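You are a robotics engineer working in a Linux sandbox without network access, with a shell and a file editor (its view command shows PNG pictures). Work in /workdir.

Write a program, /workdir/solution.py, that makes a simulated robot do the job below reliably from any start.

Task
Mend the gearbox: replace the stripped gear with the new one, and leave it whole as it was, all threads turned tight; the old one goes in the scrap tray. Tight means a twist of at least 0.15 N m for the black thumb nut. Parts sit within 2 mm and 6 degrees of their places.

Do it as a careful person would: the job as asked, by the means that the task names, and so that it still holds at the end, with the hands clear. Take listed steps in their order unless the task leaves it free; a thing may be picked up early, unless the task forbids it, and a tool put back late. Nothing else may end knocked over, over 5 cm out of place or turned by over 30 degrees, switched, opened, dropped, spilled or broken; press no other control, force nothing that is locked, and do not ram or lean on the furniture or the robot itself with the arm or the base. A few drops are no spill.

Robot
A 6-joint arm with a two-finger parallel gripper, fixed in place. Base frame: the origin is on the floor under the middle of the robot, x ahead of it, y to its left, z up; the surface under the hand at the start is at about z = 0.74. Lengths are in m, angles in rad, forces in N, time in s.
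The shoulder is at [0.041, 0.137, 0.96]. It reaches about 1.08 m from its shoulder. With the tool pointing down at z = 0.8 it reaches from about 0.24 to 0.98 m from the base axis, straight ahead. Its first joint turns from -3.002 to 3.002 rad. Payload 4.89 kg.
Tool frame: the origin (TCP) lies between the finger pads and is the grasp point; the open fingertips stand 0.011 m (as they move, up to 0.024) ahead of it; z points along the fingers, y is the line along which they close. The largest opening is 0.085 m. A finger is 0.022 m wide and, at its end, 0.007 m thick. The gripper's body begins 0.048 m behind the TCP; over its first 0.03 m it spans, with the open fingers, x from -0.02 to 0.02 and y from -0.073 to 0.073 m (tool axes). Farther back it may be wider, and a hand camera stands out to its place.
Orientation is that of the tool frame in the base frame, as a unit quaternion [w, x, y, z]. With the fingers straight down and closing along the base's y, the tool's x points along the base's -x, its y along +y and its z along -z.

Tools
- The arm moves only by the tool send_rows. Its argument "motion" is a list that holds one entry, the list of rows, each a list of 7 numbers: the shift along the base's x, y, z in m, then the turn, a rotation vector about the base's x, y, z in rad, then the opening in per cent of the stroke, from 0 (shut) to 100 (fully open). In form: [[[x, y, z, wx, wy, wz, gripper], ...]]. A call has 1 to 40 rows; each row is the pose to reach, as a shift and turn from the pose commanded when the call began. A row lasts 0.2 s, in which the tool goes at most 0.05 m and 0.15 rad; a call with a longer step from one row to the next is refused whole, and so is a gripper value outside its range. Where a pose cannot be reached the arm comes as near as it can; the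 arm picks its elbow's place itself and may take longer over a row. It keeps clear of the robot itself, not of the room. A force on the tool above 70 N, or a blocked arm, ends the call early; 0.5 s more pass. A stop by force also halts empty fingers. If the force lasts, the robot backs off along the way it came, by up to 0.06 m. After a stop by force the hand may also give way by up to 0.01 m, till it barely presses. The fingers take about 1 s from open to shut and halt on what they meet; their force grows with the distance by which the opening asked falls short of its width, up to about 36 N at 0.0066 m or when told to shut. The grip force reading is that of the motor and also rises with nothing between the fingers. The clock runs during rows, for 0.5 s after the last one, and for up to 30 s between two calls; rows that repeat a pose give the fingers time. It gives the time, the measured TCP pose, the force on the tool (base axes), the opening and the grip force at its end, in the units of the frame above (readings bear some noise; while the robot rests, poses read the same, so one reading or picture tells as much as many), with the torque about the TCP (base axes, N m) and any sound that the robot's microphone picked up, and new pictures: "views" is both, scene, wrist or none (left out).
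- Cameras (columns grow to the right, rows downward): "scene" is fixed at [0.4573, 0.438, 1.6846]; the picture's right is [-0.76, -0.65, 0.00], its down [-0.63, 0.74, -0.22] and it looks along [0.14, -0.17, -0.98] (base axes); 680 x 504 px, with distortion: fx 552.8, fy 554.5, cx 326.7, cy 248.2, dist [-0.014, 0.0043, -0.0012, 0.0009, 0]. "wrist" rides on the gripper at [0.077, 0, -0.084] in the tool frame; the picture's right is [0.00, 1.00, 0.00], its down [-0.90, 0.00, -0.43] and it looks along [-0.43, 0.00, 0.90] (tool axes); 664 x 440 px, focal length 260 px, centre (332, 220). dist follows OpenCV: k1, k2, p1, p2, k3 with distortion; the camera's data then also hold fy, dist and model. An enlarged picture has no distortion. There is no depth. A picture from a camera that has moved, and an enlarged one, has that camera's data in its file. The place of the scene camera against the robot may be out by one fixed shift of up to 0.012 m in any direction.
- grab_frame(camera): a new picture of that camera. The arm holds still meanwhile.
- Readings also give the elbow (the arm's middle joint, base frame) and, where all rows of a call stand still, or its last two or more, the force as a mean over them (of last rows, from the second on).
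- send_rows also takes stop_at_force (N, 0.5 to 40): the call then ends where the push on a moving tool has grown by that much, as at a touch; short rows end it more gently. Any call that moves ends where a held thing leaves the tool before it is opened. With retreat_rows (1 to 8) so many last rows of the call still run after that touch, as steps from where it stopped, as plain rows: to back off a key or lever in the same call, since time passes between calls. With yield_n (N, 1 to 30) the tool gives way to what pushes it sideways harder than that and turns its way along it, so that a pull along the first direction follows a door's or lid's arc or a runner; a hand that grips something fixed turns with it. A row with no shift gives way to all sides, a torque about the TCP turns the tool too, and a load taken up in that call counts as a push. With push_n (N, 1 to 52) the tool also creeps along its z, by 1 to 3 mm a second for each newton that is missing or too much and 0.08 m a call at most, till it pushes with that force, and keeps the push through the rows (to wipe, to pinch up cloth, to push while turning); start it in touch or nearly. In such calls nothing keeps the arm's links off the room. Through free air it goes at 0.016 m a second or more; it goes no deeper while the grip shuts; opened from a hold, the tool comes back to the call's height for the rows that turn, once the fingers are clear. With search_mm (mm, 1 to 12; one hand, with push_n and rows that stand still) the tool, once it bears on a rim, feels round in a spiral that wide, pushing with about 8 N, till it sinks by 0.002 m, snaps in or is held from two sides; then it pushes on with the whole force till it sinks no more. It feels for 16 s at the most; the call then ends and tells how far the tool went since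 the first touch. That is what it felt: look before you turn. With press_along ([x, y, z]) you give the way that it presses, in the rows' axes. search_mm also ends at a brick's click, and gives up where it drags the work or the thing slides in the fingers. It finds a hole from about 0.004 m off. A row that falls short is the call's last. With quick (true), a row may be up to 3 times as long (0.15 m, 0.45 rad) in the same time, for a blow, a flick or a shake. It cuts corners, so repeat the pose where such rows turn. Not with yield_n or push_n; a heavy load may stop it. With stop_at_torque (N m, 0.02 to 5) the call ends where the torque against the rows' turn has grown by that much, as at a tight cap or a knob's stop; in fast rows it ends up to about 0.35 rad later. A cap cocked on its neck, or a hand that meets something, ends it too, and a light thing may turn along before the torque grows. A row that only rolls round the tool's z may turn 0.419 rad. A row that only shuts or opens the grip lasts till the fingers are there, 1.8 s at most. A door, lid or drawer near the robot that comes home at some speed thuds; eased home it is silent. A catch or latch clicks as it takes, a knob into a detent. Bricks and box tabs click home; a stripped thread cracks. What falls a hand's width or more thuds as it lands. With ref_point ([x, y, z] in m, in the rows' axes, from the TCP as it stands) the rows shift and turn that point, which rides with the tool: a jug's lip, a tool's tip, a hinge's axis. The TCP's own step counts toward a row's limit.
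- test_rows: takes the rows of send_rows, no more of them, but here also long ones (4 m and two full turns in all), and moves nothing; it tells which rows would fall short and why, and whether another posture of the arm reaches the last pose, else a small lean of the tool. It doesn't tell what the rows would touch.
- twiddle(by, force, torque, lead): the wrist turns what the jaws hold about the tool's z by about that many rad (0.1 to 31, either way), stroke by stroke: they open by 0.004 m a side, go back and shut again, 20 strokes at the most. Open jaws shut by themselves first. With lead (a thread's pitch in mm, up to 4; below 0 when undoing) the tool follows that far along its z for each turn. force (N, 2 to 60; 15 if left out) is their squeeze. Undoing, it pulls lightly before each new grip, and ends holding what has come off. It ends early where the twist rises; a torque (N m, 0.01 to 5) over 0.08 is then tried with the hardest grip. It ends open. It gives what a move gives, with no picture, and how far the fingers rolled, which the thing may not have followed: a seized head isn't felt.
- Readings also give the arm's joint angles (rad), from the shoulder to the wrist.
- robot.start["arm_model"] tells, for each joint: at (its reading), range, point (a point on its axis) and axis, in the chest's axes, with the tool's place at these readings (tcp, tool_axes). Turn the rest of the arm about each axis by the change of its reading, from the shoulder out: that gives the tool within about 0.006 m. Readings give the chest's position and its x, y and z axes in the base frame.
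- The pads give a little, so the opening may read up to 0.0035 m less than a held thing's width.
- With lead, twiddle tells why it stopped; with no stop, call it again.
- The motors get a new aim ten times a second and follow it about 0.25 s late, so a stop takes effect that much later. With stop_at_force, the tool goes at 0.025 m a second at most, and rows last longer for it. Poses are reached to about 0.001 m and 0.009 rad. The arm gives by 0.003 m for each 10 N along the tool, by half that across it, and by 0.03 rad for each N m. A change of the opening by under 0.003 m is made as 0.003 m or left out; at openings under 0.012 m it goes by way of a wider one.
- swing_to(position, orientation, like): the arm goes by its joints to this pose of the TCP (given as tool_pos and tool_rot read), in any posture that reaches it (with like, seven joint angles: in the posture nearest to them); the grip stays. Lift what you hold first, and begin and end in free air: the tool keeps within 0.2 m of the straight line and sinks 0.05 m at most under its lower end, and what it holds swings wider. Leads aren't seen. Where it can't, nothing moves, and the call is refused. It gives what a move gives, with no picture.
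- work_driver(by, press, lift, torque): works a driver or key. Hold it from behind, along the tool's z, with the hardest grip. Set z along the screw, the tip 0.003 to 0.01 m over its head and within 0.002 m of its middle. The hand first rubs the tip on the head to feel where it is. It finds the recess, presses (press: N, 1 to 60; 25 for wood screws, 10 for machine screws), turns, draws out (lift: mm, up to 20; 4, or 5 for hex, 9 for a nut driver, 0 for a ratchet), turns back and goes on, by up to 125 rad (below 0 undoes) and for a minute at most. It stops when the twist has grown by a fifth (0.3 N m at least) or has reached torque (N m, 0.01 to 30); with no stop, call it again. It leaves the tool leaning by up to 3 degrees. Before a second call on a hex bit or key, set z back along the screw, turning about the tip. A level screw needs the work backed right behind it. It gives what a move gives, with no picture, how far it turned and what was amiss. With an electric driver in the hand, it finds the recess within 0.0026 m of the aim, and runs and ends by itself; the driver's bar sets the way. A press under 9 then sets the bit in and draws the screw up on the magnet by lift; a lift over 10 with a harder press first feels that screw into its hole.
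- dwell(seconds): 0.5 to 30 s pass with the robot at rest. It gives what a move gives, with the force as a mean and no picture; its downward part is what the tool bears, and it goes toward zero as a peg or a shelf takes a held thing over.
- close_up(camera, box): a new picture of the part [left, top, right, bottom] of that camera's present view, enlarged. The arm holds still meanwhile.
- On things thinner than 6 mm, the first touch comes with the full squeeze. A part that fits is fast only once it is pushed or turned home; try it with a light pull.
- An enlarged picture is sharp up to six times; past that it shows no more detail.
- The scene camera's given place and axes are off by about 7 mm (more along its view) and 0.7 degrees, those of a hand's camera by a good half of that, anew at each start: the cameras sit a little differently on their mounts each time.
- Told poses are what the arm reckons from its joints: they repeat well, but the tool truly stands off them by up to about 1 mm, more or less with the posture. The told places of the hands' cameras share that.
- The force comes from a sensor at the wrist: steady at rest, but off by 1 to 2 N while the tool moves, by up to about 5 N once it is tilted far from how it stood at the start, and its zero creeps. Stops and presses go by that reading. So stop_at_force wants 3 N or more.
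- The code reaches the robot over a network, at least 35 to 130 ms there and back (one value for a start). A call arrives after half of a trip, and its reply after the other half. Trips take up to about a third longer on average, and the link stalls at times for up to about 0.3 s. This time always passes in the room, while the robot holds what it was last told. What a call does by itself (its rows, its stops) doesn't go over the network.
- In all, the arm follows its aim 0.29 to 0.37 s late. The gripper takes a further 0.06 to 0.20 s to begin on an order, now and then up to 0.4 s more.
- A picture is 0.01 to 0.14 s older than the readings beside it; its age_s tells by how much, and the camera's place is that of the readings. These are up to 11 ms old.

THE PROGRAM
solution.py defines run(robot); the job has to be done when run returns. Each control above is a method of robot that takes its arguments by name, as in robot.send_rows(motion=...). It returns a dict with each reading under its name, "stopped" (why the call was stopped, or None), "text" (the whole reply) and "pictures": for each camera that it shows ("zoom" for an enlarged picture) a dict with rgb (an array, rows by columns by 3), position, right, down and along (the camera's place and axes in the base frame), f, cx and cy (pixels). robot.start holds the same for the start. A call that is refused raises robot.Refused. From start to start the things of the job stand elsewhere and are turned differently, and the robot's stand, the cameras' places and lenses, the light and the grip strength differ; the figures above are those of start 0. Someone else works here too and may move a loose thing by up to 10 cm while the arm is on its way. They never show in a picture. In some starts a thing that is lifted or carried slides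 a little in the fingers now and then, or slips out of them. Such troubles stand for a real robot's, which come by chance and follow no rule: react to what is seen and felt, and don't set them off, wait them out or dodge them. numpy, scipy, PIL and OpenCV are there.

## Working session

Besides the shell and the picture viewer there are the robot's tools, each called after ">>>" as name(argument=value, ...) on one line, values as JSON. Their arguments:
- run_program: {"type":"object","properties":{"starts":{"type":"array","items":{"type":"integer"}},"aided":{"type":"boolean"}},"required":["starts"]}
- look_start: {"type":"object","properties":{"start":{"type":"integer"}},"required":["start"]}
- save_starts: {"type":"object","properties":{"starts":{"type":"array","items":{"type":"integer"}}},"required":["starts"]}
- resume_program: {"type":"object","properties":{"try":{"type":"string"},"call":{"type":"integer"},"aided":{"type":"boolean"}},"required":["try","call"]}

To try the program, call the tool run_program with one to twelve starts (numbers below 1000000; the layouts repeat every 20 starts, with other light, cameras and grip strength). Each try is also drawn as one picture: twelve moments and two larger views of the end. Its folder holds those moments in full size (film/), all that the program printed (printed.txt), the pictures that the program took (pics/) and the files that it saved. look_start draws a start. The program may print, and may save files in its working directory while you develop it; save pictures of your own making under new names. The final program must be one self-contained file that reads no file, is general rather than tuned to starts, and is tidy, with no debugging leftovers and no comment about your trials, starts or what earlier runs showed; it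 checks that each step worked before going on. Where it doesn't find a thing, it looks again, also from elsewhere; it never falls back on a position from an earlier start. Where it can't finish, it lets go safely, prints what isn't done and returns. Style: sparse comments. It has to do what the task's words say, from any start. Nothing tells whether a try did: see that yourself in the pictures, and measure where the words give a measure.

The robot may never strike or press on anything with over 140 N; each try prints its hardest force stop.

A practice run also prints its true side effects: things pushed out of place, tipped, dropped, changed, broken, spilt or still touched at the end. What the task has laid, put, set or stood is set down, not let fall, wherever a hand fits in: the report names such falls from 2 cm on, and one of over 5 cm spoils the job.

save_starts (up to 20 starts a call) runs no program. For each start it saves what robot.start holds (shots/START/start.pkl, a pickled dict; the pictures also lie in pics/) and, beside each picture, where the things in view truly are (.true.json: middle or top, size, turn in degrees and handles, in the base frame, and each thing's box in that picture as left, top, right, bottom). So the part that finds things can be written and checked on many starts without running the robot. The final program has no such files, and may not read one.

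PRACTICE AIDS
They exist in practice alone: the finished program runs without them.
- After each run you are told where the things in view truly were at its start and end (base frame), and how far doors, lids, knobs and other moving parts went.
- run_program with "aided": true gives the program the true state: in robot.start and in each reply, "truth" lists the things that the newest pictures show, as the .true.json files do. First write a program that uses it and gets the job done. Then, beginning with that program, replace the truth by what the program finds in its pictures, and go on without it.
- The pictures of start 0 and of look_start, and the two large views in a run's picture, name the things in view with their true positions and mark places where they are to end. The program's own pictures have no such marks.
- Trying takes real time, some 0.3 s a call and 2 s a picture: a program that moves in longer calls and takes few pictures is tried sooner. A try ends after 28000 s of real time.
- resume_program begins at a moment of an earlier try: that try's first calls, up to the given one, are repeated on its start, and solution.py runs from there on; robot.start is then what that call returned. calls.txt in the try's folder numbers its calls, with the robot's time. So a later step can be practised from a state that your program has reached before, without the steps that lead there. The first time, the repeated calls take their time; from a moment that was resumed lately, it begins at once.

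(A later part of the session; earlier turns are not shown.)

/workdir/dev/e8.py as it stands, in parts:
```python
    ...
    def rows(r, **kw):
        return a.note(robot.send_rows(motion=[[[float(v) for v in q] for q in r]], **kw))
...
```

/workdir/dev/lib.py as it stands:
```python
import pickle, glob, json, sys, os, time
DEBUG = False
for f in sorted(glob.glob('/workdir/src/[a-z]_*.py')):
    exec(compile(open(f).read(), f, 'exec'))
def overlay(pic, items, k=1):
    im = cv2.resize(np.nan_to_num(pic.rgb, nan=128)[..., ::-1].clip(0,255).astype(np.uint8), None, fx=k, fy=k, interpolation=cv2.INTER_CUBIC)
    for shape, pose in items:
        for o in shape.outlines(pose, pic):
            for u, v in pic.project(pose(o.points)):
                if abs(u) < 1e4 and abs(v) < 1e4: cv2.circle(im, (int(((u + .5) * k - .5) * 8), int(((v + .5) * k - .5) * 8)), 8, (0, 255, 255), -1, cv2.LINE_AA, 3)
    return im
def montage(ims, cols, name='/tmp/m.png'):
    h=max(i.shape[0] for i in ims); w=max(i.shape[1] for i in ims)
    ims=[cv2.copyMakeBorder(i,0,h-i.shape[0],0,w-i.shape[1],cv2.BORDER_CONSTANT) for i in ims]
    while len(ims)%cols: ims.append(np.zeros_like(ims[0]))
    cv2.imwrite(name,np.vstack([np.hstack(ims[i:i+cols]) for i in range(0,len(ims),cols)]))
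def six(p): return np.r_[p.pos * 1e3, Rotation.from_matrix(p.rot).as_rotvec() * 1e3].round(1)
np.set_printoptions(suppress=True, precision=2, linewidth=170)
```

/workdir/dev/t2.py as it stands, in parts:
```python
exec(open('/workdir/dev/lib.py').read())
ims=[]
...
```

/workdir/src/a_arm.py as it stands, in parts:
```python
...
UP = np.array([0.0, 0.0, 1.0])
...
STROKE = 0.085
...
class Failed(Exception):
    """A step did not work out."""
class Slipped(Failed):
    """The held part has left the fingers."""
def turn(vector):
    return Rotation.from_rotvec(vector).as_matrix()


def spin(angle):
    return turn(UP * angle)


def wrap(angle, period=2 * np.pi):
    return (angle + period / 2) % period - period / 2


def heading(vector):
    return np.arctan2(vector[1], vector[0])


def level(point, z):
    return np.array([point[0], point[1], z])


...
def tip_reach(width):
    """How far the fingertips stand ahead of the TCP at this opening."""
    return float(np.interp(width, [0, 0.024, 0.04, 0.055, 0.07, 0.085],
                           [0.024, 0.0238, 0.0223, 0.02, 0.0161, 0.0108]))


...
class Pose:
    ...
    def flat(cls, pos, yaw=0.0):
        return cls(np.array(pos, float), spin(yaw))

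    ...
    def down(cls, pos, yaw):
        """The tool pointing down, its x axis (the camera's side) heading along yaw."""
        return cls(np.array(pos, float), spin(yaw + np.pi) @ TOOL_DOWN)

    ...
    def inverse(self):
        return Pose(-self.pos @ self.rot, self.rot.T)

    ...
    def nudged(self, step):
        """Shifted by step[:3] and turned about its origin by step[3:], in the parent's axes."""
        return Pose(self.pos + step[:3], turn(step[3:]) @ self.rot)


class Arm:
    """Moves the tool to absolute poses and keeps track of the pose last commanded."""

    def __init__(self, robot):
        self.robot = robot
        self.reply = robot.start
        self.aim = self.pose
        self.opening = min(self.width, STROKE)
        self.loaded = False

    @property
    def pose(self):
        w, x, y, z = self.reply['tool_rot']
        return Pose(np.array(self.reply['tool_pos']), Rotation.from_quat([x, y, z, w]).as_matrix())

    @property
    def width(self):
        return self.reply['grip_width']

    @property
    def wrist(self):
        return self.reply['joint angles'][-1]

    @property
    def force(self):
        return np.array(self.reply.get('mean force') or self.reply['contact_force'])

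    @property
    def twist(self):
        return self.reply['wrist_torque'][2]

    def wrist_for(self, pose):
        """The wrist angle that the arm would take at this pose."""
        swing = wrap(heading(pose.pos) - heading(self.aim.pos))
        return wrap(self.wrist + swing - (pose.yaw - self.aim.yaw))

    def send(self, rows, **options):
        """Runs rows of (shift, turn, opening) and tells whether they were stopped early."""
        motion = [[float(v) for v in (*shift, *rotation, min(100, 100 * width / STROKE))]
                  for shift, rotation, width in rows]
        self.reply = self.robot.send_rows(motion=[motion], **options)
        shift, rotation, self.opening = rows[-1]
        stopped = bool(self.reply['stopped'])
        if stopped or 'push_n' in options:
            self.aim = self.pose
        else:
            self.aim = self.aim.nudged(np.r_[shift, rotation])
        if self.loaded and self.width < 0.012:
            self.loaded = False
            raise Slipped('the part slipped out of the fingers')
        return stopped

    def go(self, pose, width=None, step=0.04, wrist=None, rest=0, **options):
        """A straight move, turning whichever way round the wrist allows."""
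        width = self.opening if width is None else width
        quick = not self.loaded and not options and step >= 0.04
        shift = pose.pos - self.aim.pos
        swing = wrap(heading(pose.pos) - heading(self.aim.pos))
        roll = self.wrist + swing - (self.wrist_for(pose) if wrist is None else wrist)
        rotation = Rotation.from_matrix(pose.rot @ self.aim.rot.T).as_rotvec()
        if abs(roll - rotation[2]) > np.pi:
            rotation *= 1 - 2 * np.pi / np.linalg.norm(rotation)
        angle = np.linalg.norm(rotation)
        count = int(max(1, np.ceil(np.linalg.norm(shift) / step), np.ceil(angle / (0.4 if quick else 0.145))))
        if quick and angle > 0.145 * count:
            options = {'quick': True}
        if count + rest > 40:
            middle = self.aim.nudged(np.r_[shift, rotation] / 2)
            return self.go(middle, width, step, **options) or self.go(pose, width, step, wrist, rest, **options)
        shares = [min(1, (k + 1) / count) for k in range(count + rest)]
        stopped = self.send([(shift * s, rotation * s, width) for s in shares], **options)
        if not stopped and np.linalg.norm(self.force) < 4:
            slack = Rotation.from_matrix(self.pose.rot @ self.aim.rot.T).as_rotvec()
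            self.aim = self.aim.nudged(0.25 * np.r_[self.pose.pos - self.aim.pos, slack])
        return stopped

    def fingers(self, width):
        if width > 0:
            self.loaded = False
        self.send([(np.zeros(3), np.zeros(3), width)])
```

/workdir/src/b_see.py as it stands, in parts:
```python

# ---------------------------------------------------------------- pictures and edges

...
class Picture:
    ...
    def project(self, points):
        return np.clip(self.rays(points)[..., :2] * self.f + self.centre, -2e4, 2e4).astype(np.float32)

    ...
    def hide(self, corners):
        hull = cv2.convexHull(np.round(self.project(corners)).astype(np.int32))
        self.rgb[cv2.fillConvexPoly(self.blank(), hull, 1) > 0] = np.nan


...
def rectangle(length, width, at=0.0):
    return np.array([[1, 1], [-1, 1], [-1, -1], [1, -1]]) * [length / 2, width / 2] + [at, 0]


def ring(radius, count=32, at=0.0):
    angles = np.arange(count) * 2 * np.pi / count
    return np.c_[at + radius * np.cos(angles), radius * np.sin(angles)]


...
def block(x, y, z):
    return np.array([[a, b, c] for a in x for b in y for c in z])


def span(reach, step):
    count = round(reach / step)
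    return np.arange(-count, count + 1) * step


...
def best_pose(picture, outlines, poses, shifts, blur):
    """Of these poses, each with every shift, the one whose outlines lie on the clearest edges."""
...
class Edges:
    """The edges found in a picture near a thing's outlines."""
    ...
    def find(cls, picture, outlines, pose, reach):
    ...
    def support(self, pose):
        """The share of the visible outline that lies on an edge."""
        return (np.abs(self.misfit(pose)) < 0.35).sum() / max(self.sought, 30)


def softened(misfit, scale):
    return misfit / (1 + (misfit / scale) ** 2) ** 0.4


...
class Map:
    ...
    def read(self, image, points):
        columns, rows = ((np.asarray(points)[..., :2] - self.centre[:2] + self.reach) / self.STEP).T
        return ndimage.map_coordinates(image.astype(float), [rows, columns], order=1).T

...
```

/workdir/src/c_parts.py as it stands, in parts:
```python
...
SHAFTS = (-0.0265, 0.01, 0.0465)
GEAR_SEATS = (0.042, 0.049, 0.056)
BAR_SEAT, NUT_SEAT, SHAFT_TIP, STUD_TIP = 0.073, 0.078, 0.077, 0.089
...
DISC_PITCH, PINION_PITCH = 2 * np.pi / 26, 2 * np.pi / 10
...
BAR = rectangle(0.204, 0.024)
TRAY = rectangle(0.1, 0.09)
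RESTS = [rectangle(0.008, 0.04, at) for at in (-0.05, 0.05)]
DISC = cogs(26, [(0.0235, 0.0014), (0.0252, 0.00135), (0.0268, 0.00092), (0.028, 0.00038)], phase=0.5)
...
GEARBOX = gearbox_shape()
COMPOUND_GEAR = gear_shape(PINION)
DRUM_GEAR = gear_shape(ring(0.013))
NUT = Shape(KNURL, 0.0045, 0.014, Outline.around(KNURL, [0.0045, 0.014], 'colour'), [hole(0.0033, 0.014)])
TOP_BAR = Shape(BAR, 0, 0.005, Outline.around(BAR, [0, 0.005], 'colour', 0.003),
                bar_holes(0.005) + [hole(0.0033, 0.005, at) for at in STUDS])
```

View /tmp/m.png

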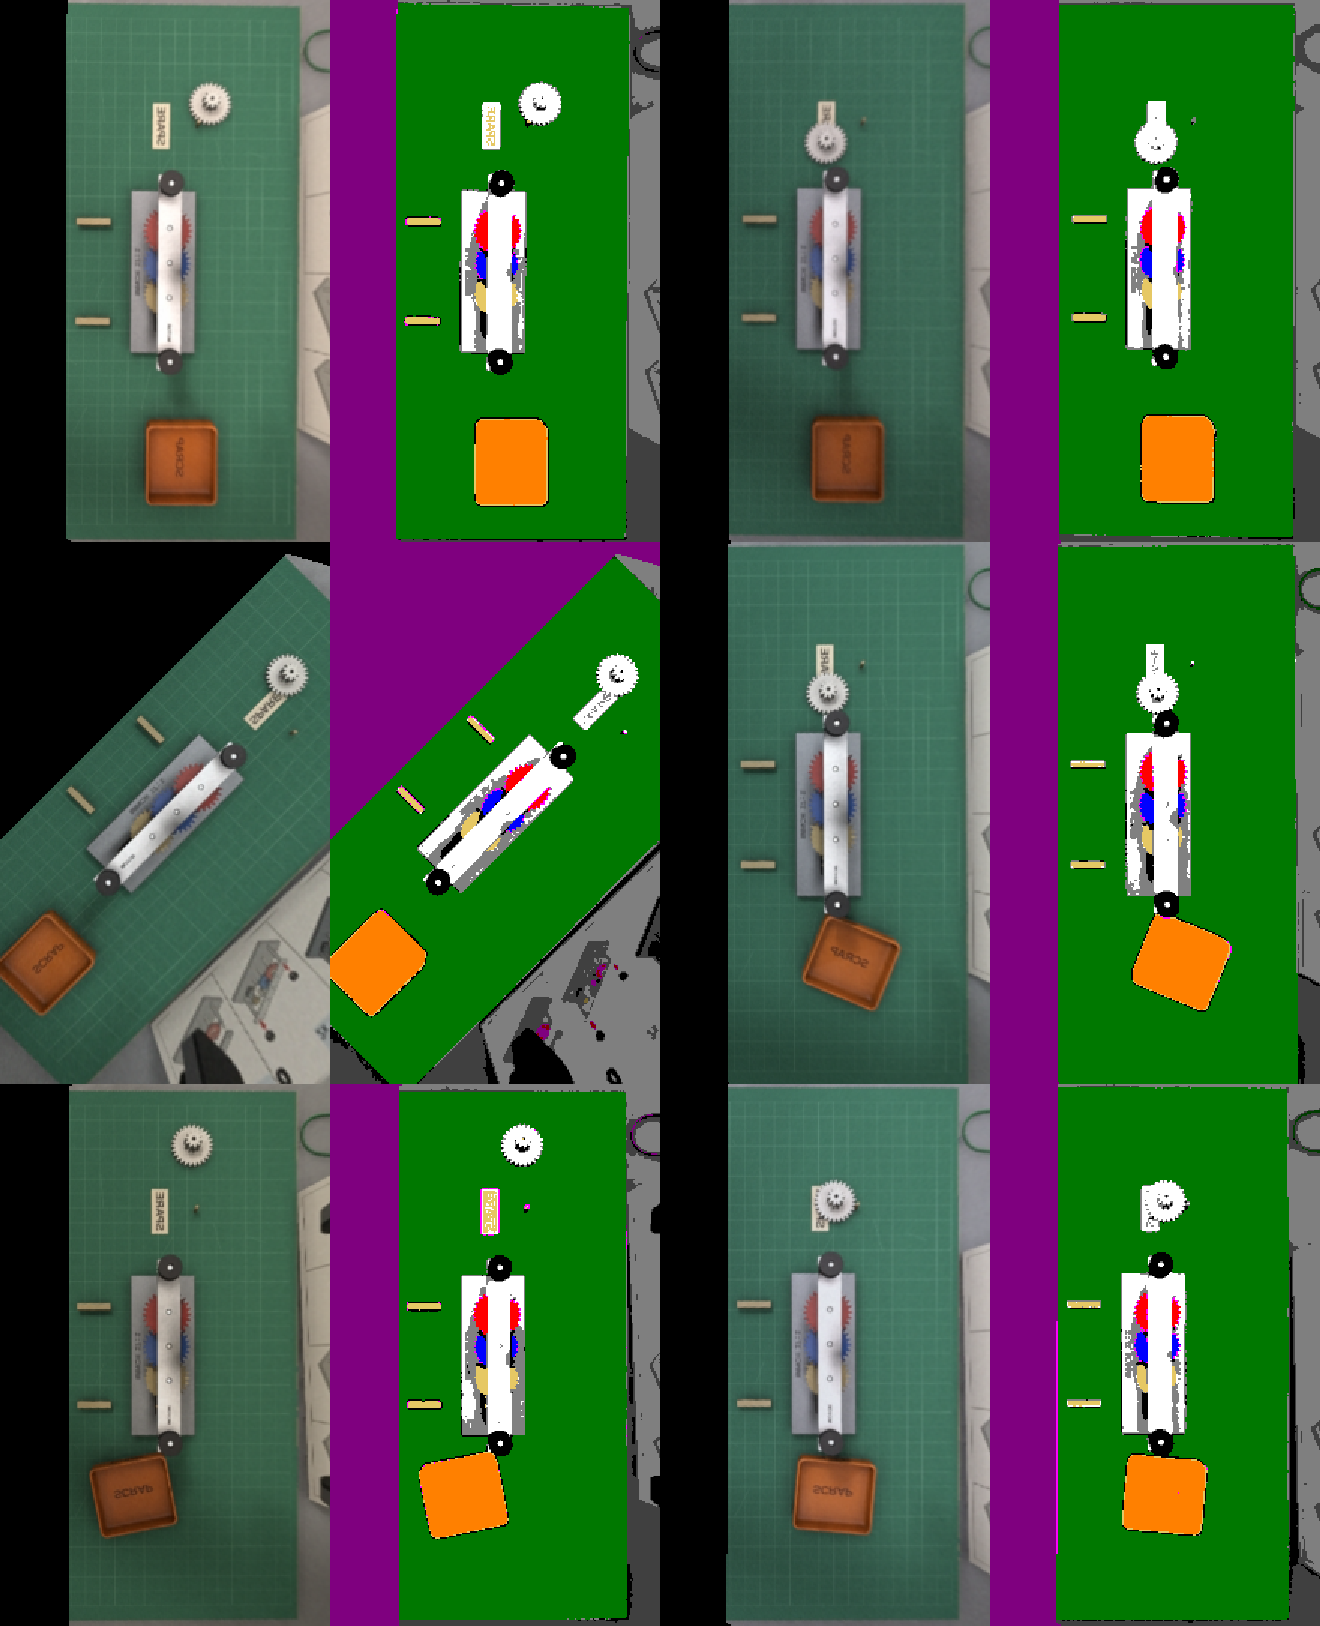

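```bash
cd /workdir && cut -c1-330 runs/010_start0/printed.txt | tail -32 | cut -c1-300; tail -c 1200 runs/010_start0/printed.txt; grep -h -i -E "search|felt|sank|went" runs/008_start0/printed.txt runs/009_start0/printed.txt | cut -c1-400 | head
```

```text
wall 1798174742.7590415
zero [0.01, 0.3, 0.46] [0.0, -0.04, 0.01]
(8.8, [0.6665, 0.3901, 0.854], [-1.0, 1.3, 0.6], [0.0, 0.03, 0.03], 0.0248, False, [])
loosen -0.04; loosen 0.01; loosen -0.02; loosen 0.01; loosen 0.0; loosen 0.02; loosen -0.01; loosen -0.01; 
turn 0 (18.4, [0.6663, 0.3903, 0.8548], [-1.3, 1.1, 0.3], [0.07, -0.01, 0.01], 0.0248, False, []) -2.749
turn 1 (26.1, [0.6664, 0.3906, 0.8559], [-1.4, 2.7, 0.5], [-0.06, 0.0, 0.02], 0.0245, False, []) -2.749
turn 2 (34.0, [0.6664, 0.3903, 0.8564], [-2.9, 2.0, 0.4], [0.09, -0.13, -0.02], 0.024, False, []) -2.747
turn 3 (42.1, [0.6669, 0.3904, 0.8571], [-1.6, 3.3, 0.4], [-0.16, -0.05, -0.02], 0.024, False, []) -2.747
turn 4 (50.1, [0.6664, 0.3905, 0.8579], [-1.8, 2.3, 0.7], [-0.04, 0.01, 0.0], 0.024, False, []) -2.745
  pull [0.6664, 0.3905, 0.8579] [-0.4, 3.79, -5.44] [('black thumb nut', [0.667, 0.39, 0.838], 68.0, 0), ('black thumb nut', [0.667, 0.21, 0.834], -90.0, 0), ('gearbox frame', [0.667, 0.3, 0.794], -90.0, 0)]
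turn 5 (60.8, [0.6664, 0.3902, 0.8589], [-2.4, 3.1, 0.2], [0.07, 0.06, -0.02], 0.0245, False, []) -2.749
  pull [0.6664, 0.3902, 0.859] [-0.31, 3.25, -5.68] [('black thumb nut', [0.667, 0.39, 0.839], 29.0, 0), ('black thumb nut', [0.667, 0.21, 0.834], -90.0, 0), ('gearbox frame', [0.667, 0.3, 0.793], -90.0, 0)]
turn 6 (71.2, [0.6666, 0.3903, 0.8598], [0.3, 0.5, 0.2], [-0.08, 0.03, 0.02], 0.0248, False, []) -2.747
  pull [0.6666, 0.3901, 0.8631] [-0.19, 0.3, 0.05] [('black thumb nut', [0.667, 0.39, 0.843], -10.0, 0), ('black thumb nut', [0.667, 0.21, 0.834], -90.0, 0), ('gearbox frame', [0.667, 0.3, 0.793], -90.0, 0)]
(74.6, [0.6667, 0.3904, 0.8787], [0.1, 0.4, -0.1], [-0.06, -0.01, -0.01], 0.0248, False, []) [('black thumb nut', [0.667, 0.39, 0.859], -10.0, 0), ('black thumb nut', [0.667, 0.21, 0.834], -90.0, 0), ('gearbox frame', [0.667, 0.3, 0.793], -90.0, 0)]
down (77.5, [0.6667, 0.3901, 0.8596], [-0.4, 0.7, 1.0], [-0.11, -0.09, 0.02], 0.0245, True, []) [('black thumb nut', [0.667, 0.39, 0.84], -9.0, 0), ('black thumb nut', [0.667, 0.21, 0.834], -90.0, 0), ('gearbox frame', [0.667, 0.3, 0.793], -90.0, 0)]
[('black thumb nut', [0.667, 0.39, 0.84], -9.0, 0), ('black thumb nut', [0.667, 0.21, 0.834], -90.0, 0), ('gearbox frame', [0.667, 0.3, 0.793], -90.0, 0)]
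(80.0, [0.6667, 0.3901, 0.8597], [-0.2, 0.3, 1.0], [-0.07, -0.05, 0.0], 0.0245, False, [])
on 0 (84.4, [0.6667, 0.39, 0.8588], [0.1, 0.4, 3.9], [-0.02, -0.04, 0.04], 0.0245, False, []) 2.847 [('black thumb nut', [0.667, 0.39, 0.839], 32.0, 0)]
on 1 (93.4, [0.6666, 0.39, 0.8579], [-0.7, 1.1, 0.5], [-0.11, -0.09, 0.02], 0.0245, False, []) 2.787 [('black thumb nut', [0.667, 0.39, 0.838], 73.0, 0)]
on 2 (101.5, [0.6666, 0.3901, 0.8565], [-0.2, 0.5, 0.2], [-0.03, -0.01, 0.03], 0.024, False, []) 2.791 [('black thumb nut', [0.667, 0.39, 0.837], 113.0, 0)]
on 3 (110.1, [0.6668, 0.3901, 0.8558], [0.3, 0.3, 0.5], [-0.03, 0.04, 0.03], 0.024, False, []) 2.791 [('black thumb nut', [0.667, 0.39, 0.836], 152.0, 0)]
on 4 (118.3, [0.6665, 0.3902, 0.8549], [-0.5, 0.1, 0.3], [0.01, -0.05, 0.06], 0.024, False, []) 2.791 [('black thumb nut', [0.667, 0.39, 0.835], -170.0, 0)]
on 5 (126.3, [0.6668, 0.3902, 0.8539], [0.2, 0.4, 0.5], [0.0, -0.01, 0.03], 0.0245, False, []) 2.789 [('black thumb nut', [0.667, 0.39, 0.835], -130.0, 0)]
on 6 (134.1, [0.6671, 0.3905, 0.8524], [-0.3, 0.6, 0.4], [-0.11, -0.1, -0.21], 0.0236, True, []) 1.578 [('black thumb nut', [0.667, 0.39, 0.834], -33.0, 0)]
[('black thumb nut', [0.667, 0.39, 0.834], -32.0, 0), ('black thumb nut', [0.667, 0.21, 0.834], -90.0, 0), ('gearbox frame', [0.667, 0.3, 0.793], -90.0, 0)]
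tight 0.33 [] [('gearbox frame', [0.667, 0.3, 0.793], -90.0, 0)]; tight 0.4 [] ; tight 0.45 [] ; tight 0.22 [] ; tight 0.23 [] ; tight 0.03 [] ; tight 0.03 [] [('gearbox frame', [0.667, 0.3, 0.794], -90.0, 0)]; tight 0.37 [] ; tight 0.44 [] ; tight 0.3 [] ; tight 0.19 [] ; tight 0.07 [] ; tight 0.22
wall 1798175022.7581947
[('black thumb nut', [0.667, 0.39, 0.835], -130.0, 0)]
on 6 (134.1, [0.6671, 0.3905, 0.8524], [-0.3, 0.6, 0.4], [-0.11, -0.1, -0.21], 0.0236, True, []) 1.578 [('black thumb nut', [0.667, 0.39, 0.834], -33.0, 0)]
[('black thumb nut', [0.667, 0.39, 0.834], -32.0, 0), ('black thumb nut', [0.667, 0.21, 0.834], -90.0, 0), ('gearbox frame', [0.667, 0.3, 0.793], -90.0, 0)]
tight 0.33 [] [('gearbox frame', [0.667, 0.3, 0.793], -90.0, 0)]; tight 0.4 [] ; tight 0.45 [] ; tight 0.22 [] ; tight 0.23 [] ; tight 0.03 [] ; tight 0.03 [] [('gearbox frame', [0.667, 0.3, 0.794], -90.0, 0)]; tight 0.37 [] ; tight 0.44 [] ; tight 0.3 [] ; tight 0.19 [] ; tight 0.07 [] ; tight 0.22 [] [('gearbox frame', [0.667, 0.3, 0.794], -90.0, 0)]; tight 0.48 [] ; tight 0.37 [] ; tight 0.2 [] ; tight 0.14 [] ; tight 0.06 [] ; tight 0.41 [] [('gearbox frame', [0.667, 0.299, 0.794], -90.0, 0)]; tight 0.37 [] ; tight 0.25 [] ; tight 0.15 [] ; tight -0.02 [] ; tight 0.22 [] ; tight 0.42 [] [('gearbox frame', [0.667, 0.3, 0.793], -91.0, 0)]; [('black thumb nut', [0.668, 0.39, 0.834], -53.0, 0), ('black thumb nut', [0.667, 0.21, 0.834], -91.0, 0), ('gearbox frame', [0.667, 0.3, 0.793], -91.0, 0)]
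wall 1798175022.7581947
search (572.3, [0.6669, 0.3264, 0.8221], [-0.8, 1.1, 1.1], [-0.13, -0.14, 0.01], 0.0224, True, ['the tool went since the first touch: [-0.0027, -0.0008, -0.0349]'])
search (624.3, [0.6674, 0.2894, 0.8361], [-1.2, -0.3, 1.1], [-0.08, -0.1, -0.01], 0.0224, True, ['the tool went since the first touch: [0.0003, -0.0006, -0.0005]'])
search (643.6, [0.6676, 0.2536, 0.8276], [-0.2, 0.9, 1.2], [-0.17, -0.07, -0.02], 0.0553, True, ['the tool went since the first touch: [0.0001, 0.0002, -0.0008]'])
search (673.7, [0.664, 0.2996, 0.8419], [9.7, -3.6, 5.6], [-0.1, -0.23, -0.43], 0.024, False, ['the tool went since the first touch: [-0.0034, -0.0011, -0.0004]'])
search (699.0, [0.6589, 0.39, 0.857], [0.0, 1.0, 1.0], [-0.17, -0.05, -0.03], 0.0248, True, ['the tool went since the first touch: [-0.0039, -0.0018, -0.005]'])
```

```bash
cd /workdir && python3 - <<'E'
import re
s=open('src/a_arm.py').read()
s=s[:s.index('class Arm:')]+'''class Arm:
    """Moves the tool to absolute poses and keeps track of the pose last commanded."""

    def __init__(self, robot):
        self.robot = robot
        self.reply = robot.start
        self.aim = self.pose
        self.adrift = False
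        self.opening = min(self.width, STROKE)
        self.loaded = False

    @property
    def pose(self):
        w, x, y, z = self.reply['tool_rot']
        return Pose(np.array(self.reply['tool_pos']), Rotation.from_quat([x, y, z, w]).as_matrix())

    @property
    def width(self):
        return self.reply['grip_width']

    @property
    def wrist(self):
        return self.reply['joint angles'][-1]

    @property
    def twist(self):
        return self.reply['wrist_torque'][2]

    def wrist_for(self, pose):
        """The wrist angle that the arm would take at this pose."""
        swing = wrap(heading(pose.pos) - heading(self.aim.pos))
        return wrap(self.wrist + swing - (pose.yaw - self.aim.yaw))

    def wound(self, point, wrist):
        """The tool pointing down at this point with the wrist at this angle."""
        return Pose.down(point, self.wrist_for(Pose.down(point, 0)) - wrist)

    def send(self, rows, **options):
        """Runs rows of (shift, turn, opening) and tells whether they were stopped early."""
        motion = [[float(v) for v in (*shift, *rotation, min(100, 100 * width / STROKE))]
                  for shift, rotation, width in rows]
        self.reply = self.robot.send_rows(motion=[motion], **options)
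        shift, rotation, self.opening = rows[-1]
        stopped = bool(self.reply['stopped'])
        if stopped or 'push_n' in options:
            self.aim, self.adrift = self.pose, True
        else:
            self.aim = self.aim.nudged(np.r_[shift, rotation])
        if self.loaded and self.width < 0.01:
            self.loaded = False
            raise Slipped('slipped out of the fingers')
        return stopped

    def go(self, pose, width=None, step=0.04, wrist=None, rest=0, **options):
        """A straight move that turns whichever way round the wrist allows; tells whether it was stopped."""
        width = self.opening if width is None else width
        shift = pose.pos - self.aim.pos
        swing = wrap(heading(pose.pos) - heading(self.aim.pos))
        roll = self.wrist + swing - (self.wrist_for(pose) if wrist is None else wrist)
        rotation = Rotation.from_matrix(pose.rot @ self.aim.rot.T).as_rotvec()
        if abs(roll - rotation[2]) > np.pi:
            rotation *= 1 - 2 * np.pi / np.linalg.norm(rotation)
        angle = np.linalg.norm(rotation)
        swift = not self.loaded and not options
        count = int(max(1, np.ceil(np.linalg.norm(shift) / step), np.ceil(angle / (0.4 if swift else 0.145))))
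        if count + rest > 40:
            middle = self.aim.nudged(np.r_[shift, rotation] / 2)
            return self.go(middle, width, step, **options) or self.go(pose, width, step, wrist, rest, **options)
        if angle > 0.146 * count:
            options = {'quick': True}
        shares = [min(1, (k + 1) / count) for k in range(count + rest)]
        stopped = self.send([(shift * s, rotation * s, width) for s in shares], **options)
        if not stopped and np.linalg.norm(self.reply['contact_force']) < 5:
            slack = Rotation.from_matrix(self.pose.rot @ self.aim.rot.T).as_rotvec()
            self.aim = self.aim.nudged((1 if self.adrift else 0.3) * np.r_[self.pose.pos - self.aim.pos, slack])
            self.adrift = False
        return stopped

    def reach(self, pose, width=None, **options):
        """A move through free air, which has to arrive."""
        for _ in range(3):
            self.go(pose, width, **options)
            if np.linalg.norm(self.pose.pos - pose.pos) < 0.004:
                return
        raise Failed('the arm is held up')

    def stay(self, rows=1, **options):
        return self.send([(np.zeros(3), np.zeros(3), self.opening)] * rows, **options)

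    def fingers(self, width):
        self.opening, self.loaded = width, False
        self.stay()
'''
open('src/a_arm.py','w').write(s)
s=open('src/c_parts.py').read()
s=s.replace("RESTS = [rectangle(0.008, 0.04, at) for at in (-0.05, 0.05)]","RESTS = [rectangle(0.007, 0.044, at) for at in (-0.065, 0.065)]")
s+='''

@dataclass(eq=False)
class Part:
    name: str
    colour: str
    shape: Shape
    patch: np.ndarray       # what shows of it from above
    place: Pose             # in the gearbox
    tip: float              # the height at which it meets its shaft or stud
    period: float           # the turn after which its rim looks the same
    grips: np.ndarray       # the tool's headings that suit it
    lift: float             # of the TCP over its foot
    width: float
    opening: float
    mounted: bool = True
    pose: Pose = None       # where it last was
    grip: Pose = None       # how it sits in the tool

    @property
    def radius(self):
        return np.linalg.norm(self.shape.corners, axis=1).max()

    @property
    def hull(self):
        low, high = self.shape.corners.min(0) - 0.001, self.shape.corners.max(0) + 0.001
        rim = rectangle(*(high - low)) if self.shape is TOP_BAR else ring(high.max() + 0.001, 12)
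        return np.array([level(p, z) for p in rim for z in (0, self.shape.top + 0.002)])


def gear(name, colour, stage, **state):
    common = name, colour
    seat = ring(0.024), Pose.flat([SHAFTS[stage], 0, GEAR_SEATS[stage]]), SHAFT_TIP, DISC_PITCH
    if stage == 2:
        return Part(*common, DRUM_GEAR, *seat, (np.arange(26) + 0.5) * DISC_PITCH, 0.021, 0.055, 0.069, **state)
    return Part(*common, COMPOUND_GEAR, *seat, np.arange(10) * PINION_PITCH, 0.0315, 0.0225, 0.032, **state)


def nut(name, stud):
    return Part(name, 'black', NUT, ring(0.011), Pose.flat([stud, 0, NUT_SEAT]), STUD_TIP, 0,
                np.arange(24) * np.pi / 12, 0.0265, 0.0244, 0.036)


def top_bar():
    return Part('top bar', 'grey', TOP_BAR, BAR, Pose.flat([0, 0, BAR_SEAT]), STUD_TIP, np.pi,
                np.array([0, np.pi]), 0.019, 0.024, 0.038)
'''
open('src/c_parts.py','w').write(s)
E
cat > src/d_eye.py <<'E'


# ---------------------------------------------------------------- the hand camera

class Eye:
    def __init__(self, robot, arm):
        self.robot, self.arm = robot, arm
        self.whole = Picture(robot.start['pictures']['wrist'])
        self.mount = arm.pose.inverse() * self.whole.told
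        self.correction = Pose.flat([0, 0, 0])

    def look(self, points=None):
        """A picture enlarged on these points, with the hand blanked out."""
        size = np.array(self.whole.rgb.shape[1::-1])
        low, high = np.zeros(2), size
        if points is not None:
            self.whole.camera = self.arm.pose * self.mount * self.correction
            pixels = np.clip(self.whole.project(points), 0, size)
            low, high = pixels.min(0), pixels.max(0)
        half = size / 2 * np.clip(((high - low) / size).max(), 1 / 6, 1)
        middle = np.clip((low + high) / 2, half, size - half)
        box = [int(round(v)) for v in (*(middle - half), *(middle + half))]
        picture = Picture(self.robot.close_up(camera='wrist', box=box)['pictures']['zoom'], self.correction)
        self.hide_hand(picture)
        return picture

    def hide_hand(self, picture):
        tool, half, tip = self.arm.pose, self.arm.width / 2, tip_reach(self.arm.width)
        finger = np.vstack([block((-0.012, 0.012), (half - 0.0005, half + 0.009), (tip + 0.0005, tip - 0.04)),
                            block((-0.015, 0.015), (half + 0.016,), (tip - 0.008,)),
                            block((-0.02, 0.02), (half + 0.008, 0.078), (-0.04, -0.065))])
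        for corners in (finger, finger * [1, -1, 1], block((-0.02, 0.035), (-0.05, 0.05), (-0.052, -0.07))):
            picture.hide(tool(corners))

    def calibrate(self, views, frame):
        """Finds the camera's true place on the hand from the gearbox's edges in several views."""
        def unpack(step):
            return Pose(step[:3], turn(step[3:6])), frame * Pose.flat([step[6], step[7], 0], step[8])

        def misfit(step):
            correction, pose = unpack(step)
            return softened(np.concatenate([e.misfit(pose, e.picture.told * correction) for e in views]), 0.3)

        step = least_squares(misfit, np.zeros(9), x_scale=0.001).x
        self.correction, frame = unpack(step)
        return frame, float(np.median(np.abs(misfit(step))))


def recognise(picture, part, guess, shifts, pitches=(0.0,), any_turn=True):
    """The pose of a part near a guess, and how well the picture bears it out."""
    shape = part.shape
    turns = span(0.12, 0.035) if part.period == DISC_PITCH else span(0.04, 0.02) if part.period else (0.0,)
    poses = [Pose(guess.pos, turn(pitch * np.cross(UP, guess.rot[:, 0])) @ guess.rot @ spin(yaw))
             for pitch in pitches for yaw in turns]
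    outlines = shape.outlines(guess, picture)
    pose = best_pose(picture, outlines[:1] if part.period == DISC_PITCH else outlines, poses, shifts, 0.0007)
    slack = [0.005, 0.005, 0.005, 0.04, 0.04, 0.1 if part.period else 0]
    pose, _ = fit(picture, shape, pose, slack, (0.0012, 0.0008))
    if any_turn and shape is not DRUM_GEAR and part.period:
        turns = span(np.pi / 2 - 0.1, DISC_PITCH) if shape is COMPOUND_GEAR else (0, np.pi)
        poses = [pose * Pose.flat([0, 0, 0], yaw) for yaw in turns]
        pose = best_pose(picture, shape.marks, poses, np.zeros((1, 3)), 0.0004)
    pose, edges = fit(picture, shape, pose, slack, (0.0008, 0.0005))
    return pose, edges.support(pose)


def grid(pose, x, y, z=(0.0,)):
    return block(x, y, z) @ spin(pose.yaw).T
E
cat > dev/t3.py <<'E'
exec(open('/workdir/dev/lib.py').read())
def load(f): return pickle.load(open(f'/workdir/runs/{f[:3]}_start0/{f[4:]}.pkl','rb'))
class R: start=pickle.load(open('shots/0/start.pkl','rb'))
arm=Arm(R); eye=Eye(R,arm)
def setarm(d,w):
    T=Picture(d).told*eye.mount.inverse(); q=Rotation.from_matrix(T.rot).as_quat()
    arm.reply=dict(arm.reply,tool_pos=T.pos,tool_rot=[q[3],*q[:3]],grip_width=w)
F=Pose.flat([0.667,0.3,0.749],-np.pi/2)
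views=[]
for k in range(5):
    d=load(f'006/cal{k}'); setarm(d,0.085); p=Picture(d); eye.hide_hand(p)
    q=best_pose(p,GEARBOX.outlines(F,p),[F*Pose.flat([0,0,0],a) for a in span(0.04,0.02)],grid(F,span(0.015,0.0015),span(0.015,0.0015)),0.0015)
    q,e=fit(p,GEARBOX,q,[0.01]*5+[0.02],(0.003,0.002,0.001)); views.append(e); print(e.support(q))
F2,err=eye.calibrate(views,F); print(six(eye.correction),six(F.inverse()*F2),err)
ims=[]
red,blue,new,n,bar=gear('r','red',2),gear('b','blue',1),gear('n','white',0),nut('n',0.09),top_bar()
for f,part,w in [('007/red_up',red,.0553),('007/blue_up',blue,.0224),('008/new_up',new,.0224),('004/held0',n,.0245),('004/held1',n,.0245),('006/bar_up',bar,.024),('007/stripped_up',new,.0224),('007/blue_grip',blue,.0224)]:
    d=load(f); setarm(d,w); p=Picture(d,eye.correction); eye.hide_hand(p); t0=time.time()
    G=Pose.flat(arm.pose.pos-UP*part.lift,arm.pose.yaw)
    q,sup=recognise(p,part,G,grid(G,span(0.003,0.001),[0],span(0.002,0.002)))
    print(f,round(sup,2),six(G.inverse()*q),round(time.time()-t0,2)); ims.append(overlay(p,[(part.shape,q)]))
montage(ims,2)
ims=[]
for f,part,c in [('007/red_put',red,(0.76,0.22,0.749)),('007/blue_put',blue,(0.76,0.31,0.749)),('007/new',new,(0.605,0.108,0.749)),('004/put0',n,(0.55,0.44,0.749)),('006/bar_put',bar,(0.572,0.3,0.7575)),('007/stripped_put',new,(0.692,0.545,0.753)),('006/red',red,(0.667,0.2535,0.805)),('009/barset',bar,(0.667,0.3,0.822))]:
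    d=load(f); setarm(d,0.07 if part is red else 0.04); p=Picture(d,eye.correction); eye.hide_hand(p); t0=time.time()
    G=Pose.flat(c,-np.pi/2)
    q,sup=recognise(p,part,G,grid(G,span(0.008,0.001),span(0.008,0.001)))
    print(f,round(sup,2),six(G.inverse()*q),round(time.time()-t0,2)); ims.append(overlay(p,[(part.shape,q)]))
montage(ims,2,'/tmp/m2.png')
E
python3 dev/t3.py
```

```text
0.4708171206225681
0.8768115942028986
0.4538152610441767
0.856
0.7628458498023716
[  18.7    4.3    6.    -2.8 -105.9  229.6] [  -1.7    3.6    0.     0.     0.  -248.9] 0.5590351058213809
007/red_up 0.79 [ -2.6  -0.8  -1.5   4.7  -8.9 -12.1] 0.07
007/blue_up 0.82 [  -1.1   -1.1   -1.4   -4.2  -15.4 -247.6] 0.04
008/new_up 0.84 [  -1.1   -1.2   -0.5   -8.9  -13.4 -241.3] 0.04
004/held0 0.91 [-1.8 -0.9 -1.9 -3.7 -4.7  0. ] 0.02
004/held1 1.0 [ -1.2  -0.9  -4.2   2.5 -21.2  -0. ] 0.02
006/bar_up 0.1 [-1.1  1.1 -3.6  1.3  6.3 26.9] 0.05
007/stripped_up 0.84 [  -1.8   -1.    -0.6   -5.1  -12.6 -247.8] 0.04
007/blue_grip 0.64 [   -1.6    -1.     -2.1     8.      2.3 -1458.6] 0.05
007/red_put 0.92 [ -2.2   1.6  -2.   -4.4  -4.  -10.1] 0.07
007/blue_put 0.91 [  -2.1    1.3   -1.9   -2.5  -11.1 -250. ] 0.07
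007/new 0.95 [ -2.2   0.8  -2.2 -10.5  -9.8 612.7] 0.07
004/put0 0.84 [-1.2  1.6 -0.7  3.2 -8.4  0. ] 0.03
006/bar_put 0.11 [ -1.    6.1  -1.2 -25.5  17.7 -37. ] 0.1
007/stripped_put 0.82 [  -2.4    0.6   -2.3   -5.6  -13.8 -248.6] 0.07
006/red 0.89 [ -2.8   1.1  -3.    2.   -1.  -10. ] 0.06
009/barset 0.12 [ -0.4   2.9   0.5   6.2 -11.4  -3.9] 0.08
```

View /tmp/m.png

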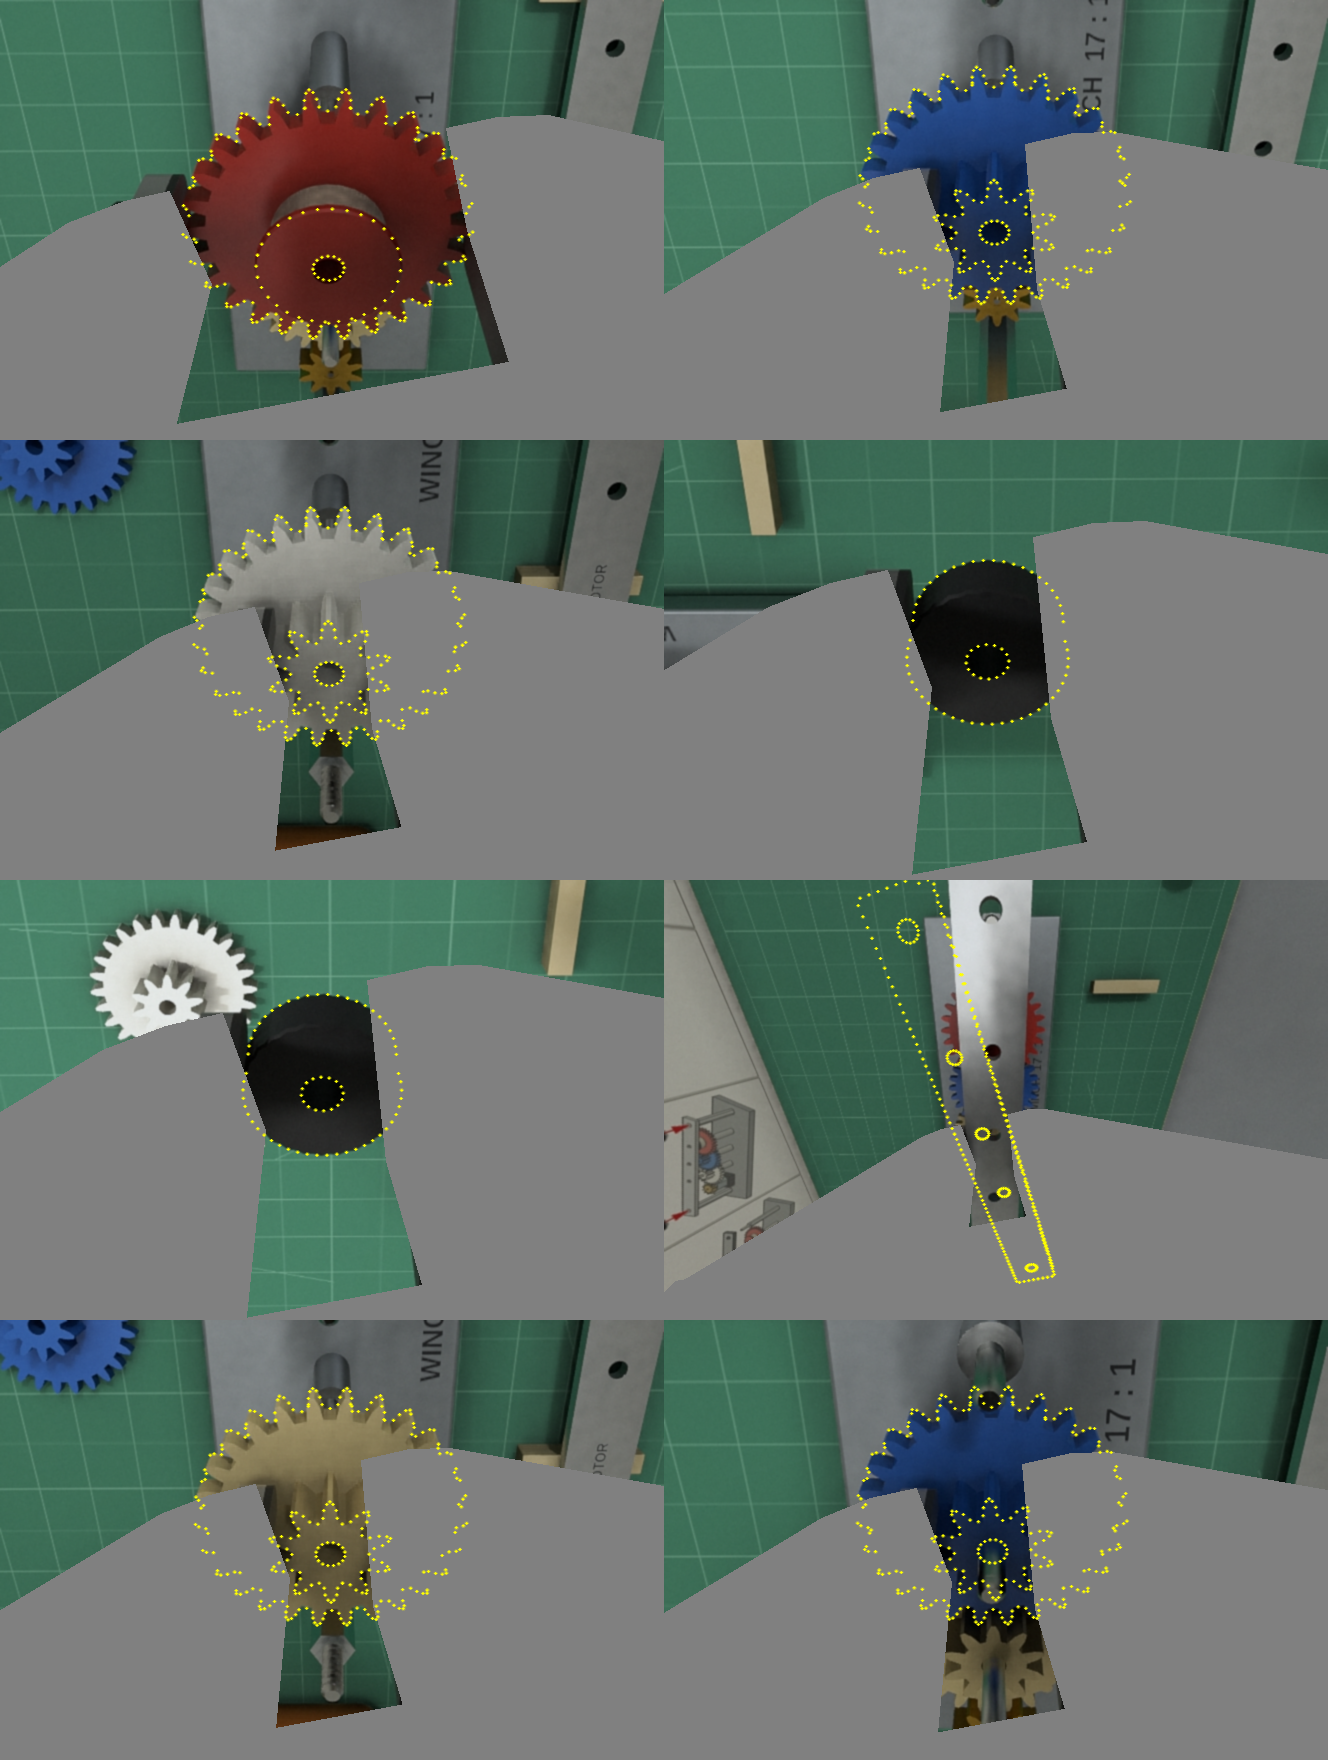

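```bash
cd /workdir && python3 - <<'E'
s=open('src/d_eye.py').read()
a=s.index('    def calibrate'); b=s.index('def recognise')
s=s[:a]+'''    def calibrate(self, views, frame):
        """Finds the camera's true place on the hand from the gearbox's edges in several views."""
        def unpack(step):
            return Pose(step[:3], turn(step[3:6])), frame * Pose.flat([step[6], step[7], 0], step[8])

        def misfit(step):
            correction, pose = unpack(step)
            gaps = np.concatenate([e.misfit(pose, e.picture.told * correction) for e in views])
            return np.r_[softened(gaps, 0.3), 30 * step[:6]]

        step = np.zeros(9)
        for reach in (0.002, 0.001, 0.0007):
            step = least_squares(misfit, step, x_scale=0.001).x
            self.correction, pose = unpack(step)
            for view in views:
                view.picture.camera = view.picture.told * self.correction
            views = [Edges.find(e.picture, GEARBOX.outlines(pose, e.picture), pose, reach) for e in views]
        return pose, views


'''+s[b:]
open('src/d_eye.py','w').write(s)
s=open('dev/t3.py').read()
s=s.replace("F2,err=eye.calibrate(views,F); print(six(eye.correction),six(F.inverse()*F2),err)","F2,views=eye.calibrate(views,F); print(six(eye.correction),six(F.inverse()*F2),[round(e.support(F2),2) for e in views]); montage([overlay(e.picture,[(GEARBOX,F2)]) for e in views[:4]],2,'/tmp/m3.png')")
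open('dev/t3.py','w').write(s)
E
python3 dev/t3.py
```

```text
0.4708171206225681
0.8768115942028986
0.4538152610441767
0.856
0.7628458498023716
[ 1.1  2.2  5.  -2.4 -0.4  6.4] [-2.1  0.8  0.   0.   0.  -1.9] [np.float64(0.51), np.float64(0.88), np.float64(0.47), np.float64(0.89), np.float64(0.79)]
007/red_up 0.76 [-2.7 -1.3 -1.5  7.2 -7.3 -6.8] 0.05
007/blue_up 0.55 [ -1.    0.4  -0.3  91.9  12.1 -64.4] 0.04
008/new_up 0.82 [ -1.2  -1.3  -0.8  -0.4 -19.1   3.4] 0.06
004/held0 0.94 [-2.  -1.2 -2.1 -6.  -3.   0. ] 0.02
004/held1 0.96 [ -1.3  -1.1  -4.2   2.1 -20.3  -0. ] 0.02
006/bar_up 0.89 [ -0.3  -0.9   0.5 120.6 -10.   -0.7] 0.04
007/stripped_up 0.85 [ -1.9  -1.2  -0.7   0.3 -17.   -1.7] 0.05
007/blue_grip 0.5 [ -0.5   0.    0.6  55.6  23.  -43.9] 0.05
007/red_put 0.91 [-2.5  1.6 -2.  -2.  -4.5 -4.7] 0.07
007/blue_put 0.91 [ -2.4   1.1  -1.9   0.3 -12.   -3.1] 0.07
007/new 0.95 [ -2.3   0.8  -2.2  -7.4 -10.6 859.6] 0.06
004/put0 0.86 [-1.5  1.6 -0.7  2.  -3.9  0. ] 0.02
006/bar_put 0.74 [  0.3   0.9   6.  -17.9 -30.4  -3.8] 0.14
007/stripped_put 0.82 [ -2.4   0.4  -2.3  -2.8 -15.1  -1.6] 0.07
006/red 0.89 [-3.   0.9 -3.   1.8 -1.2 -4.6] 0.06
009/barset 0.82 [  0.2  -2.    3.2 -66.4 -22.8  32.1] 0.08
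```

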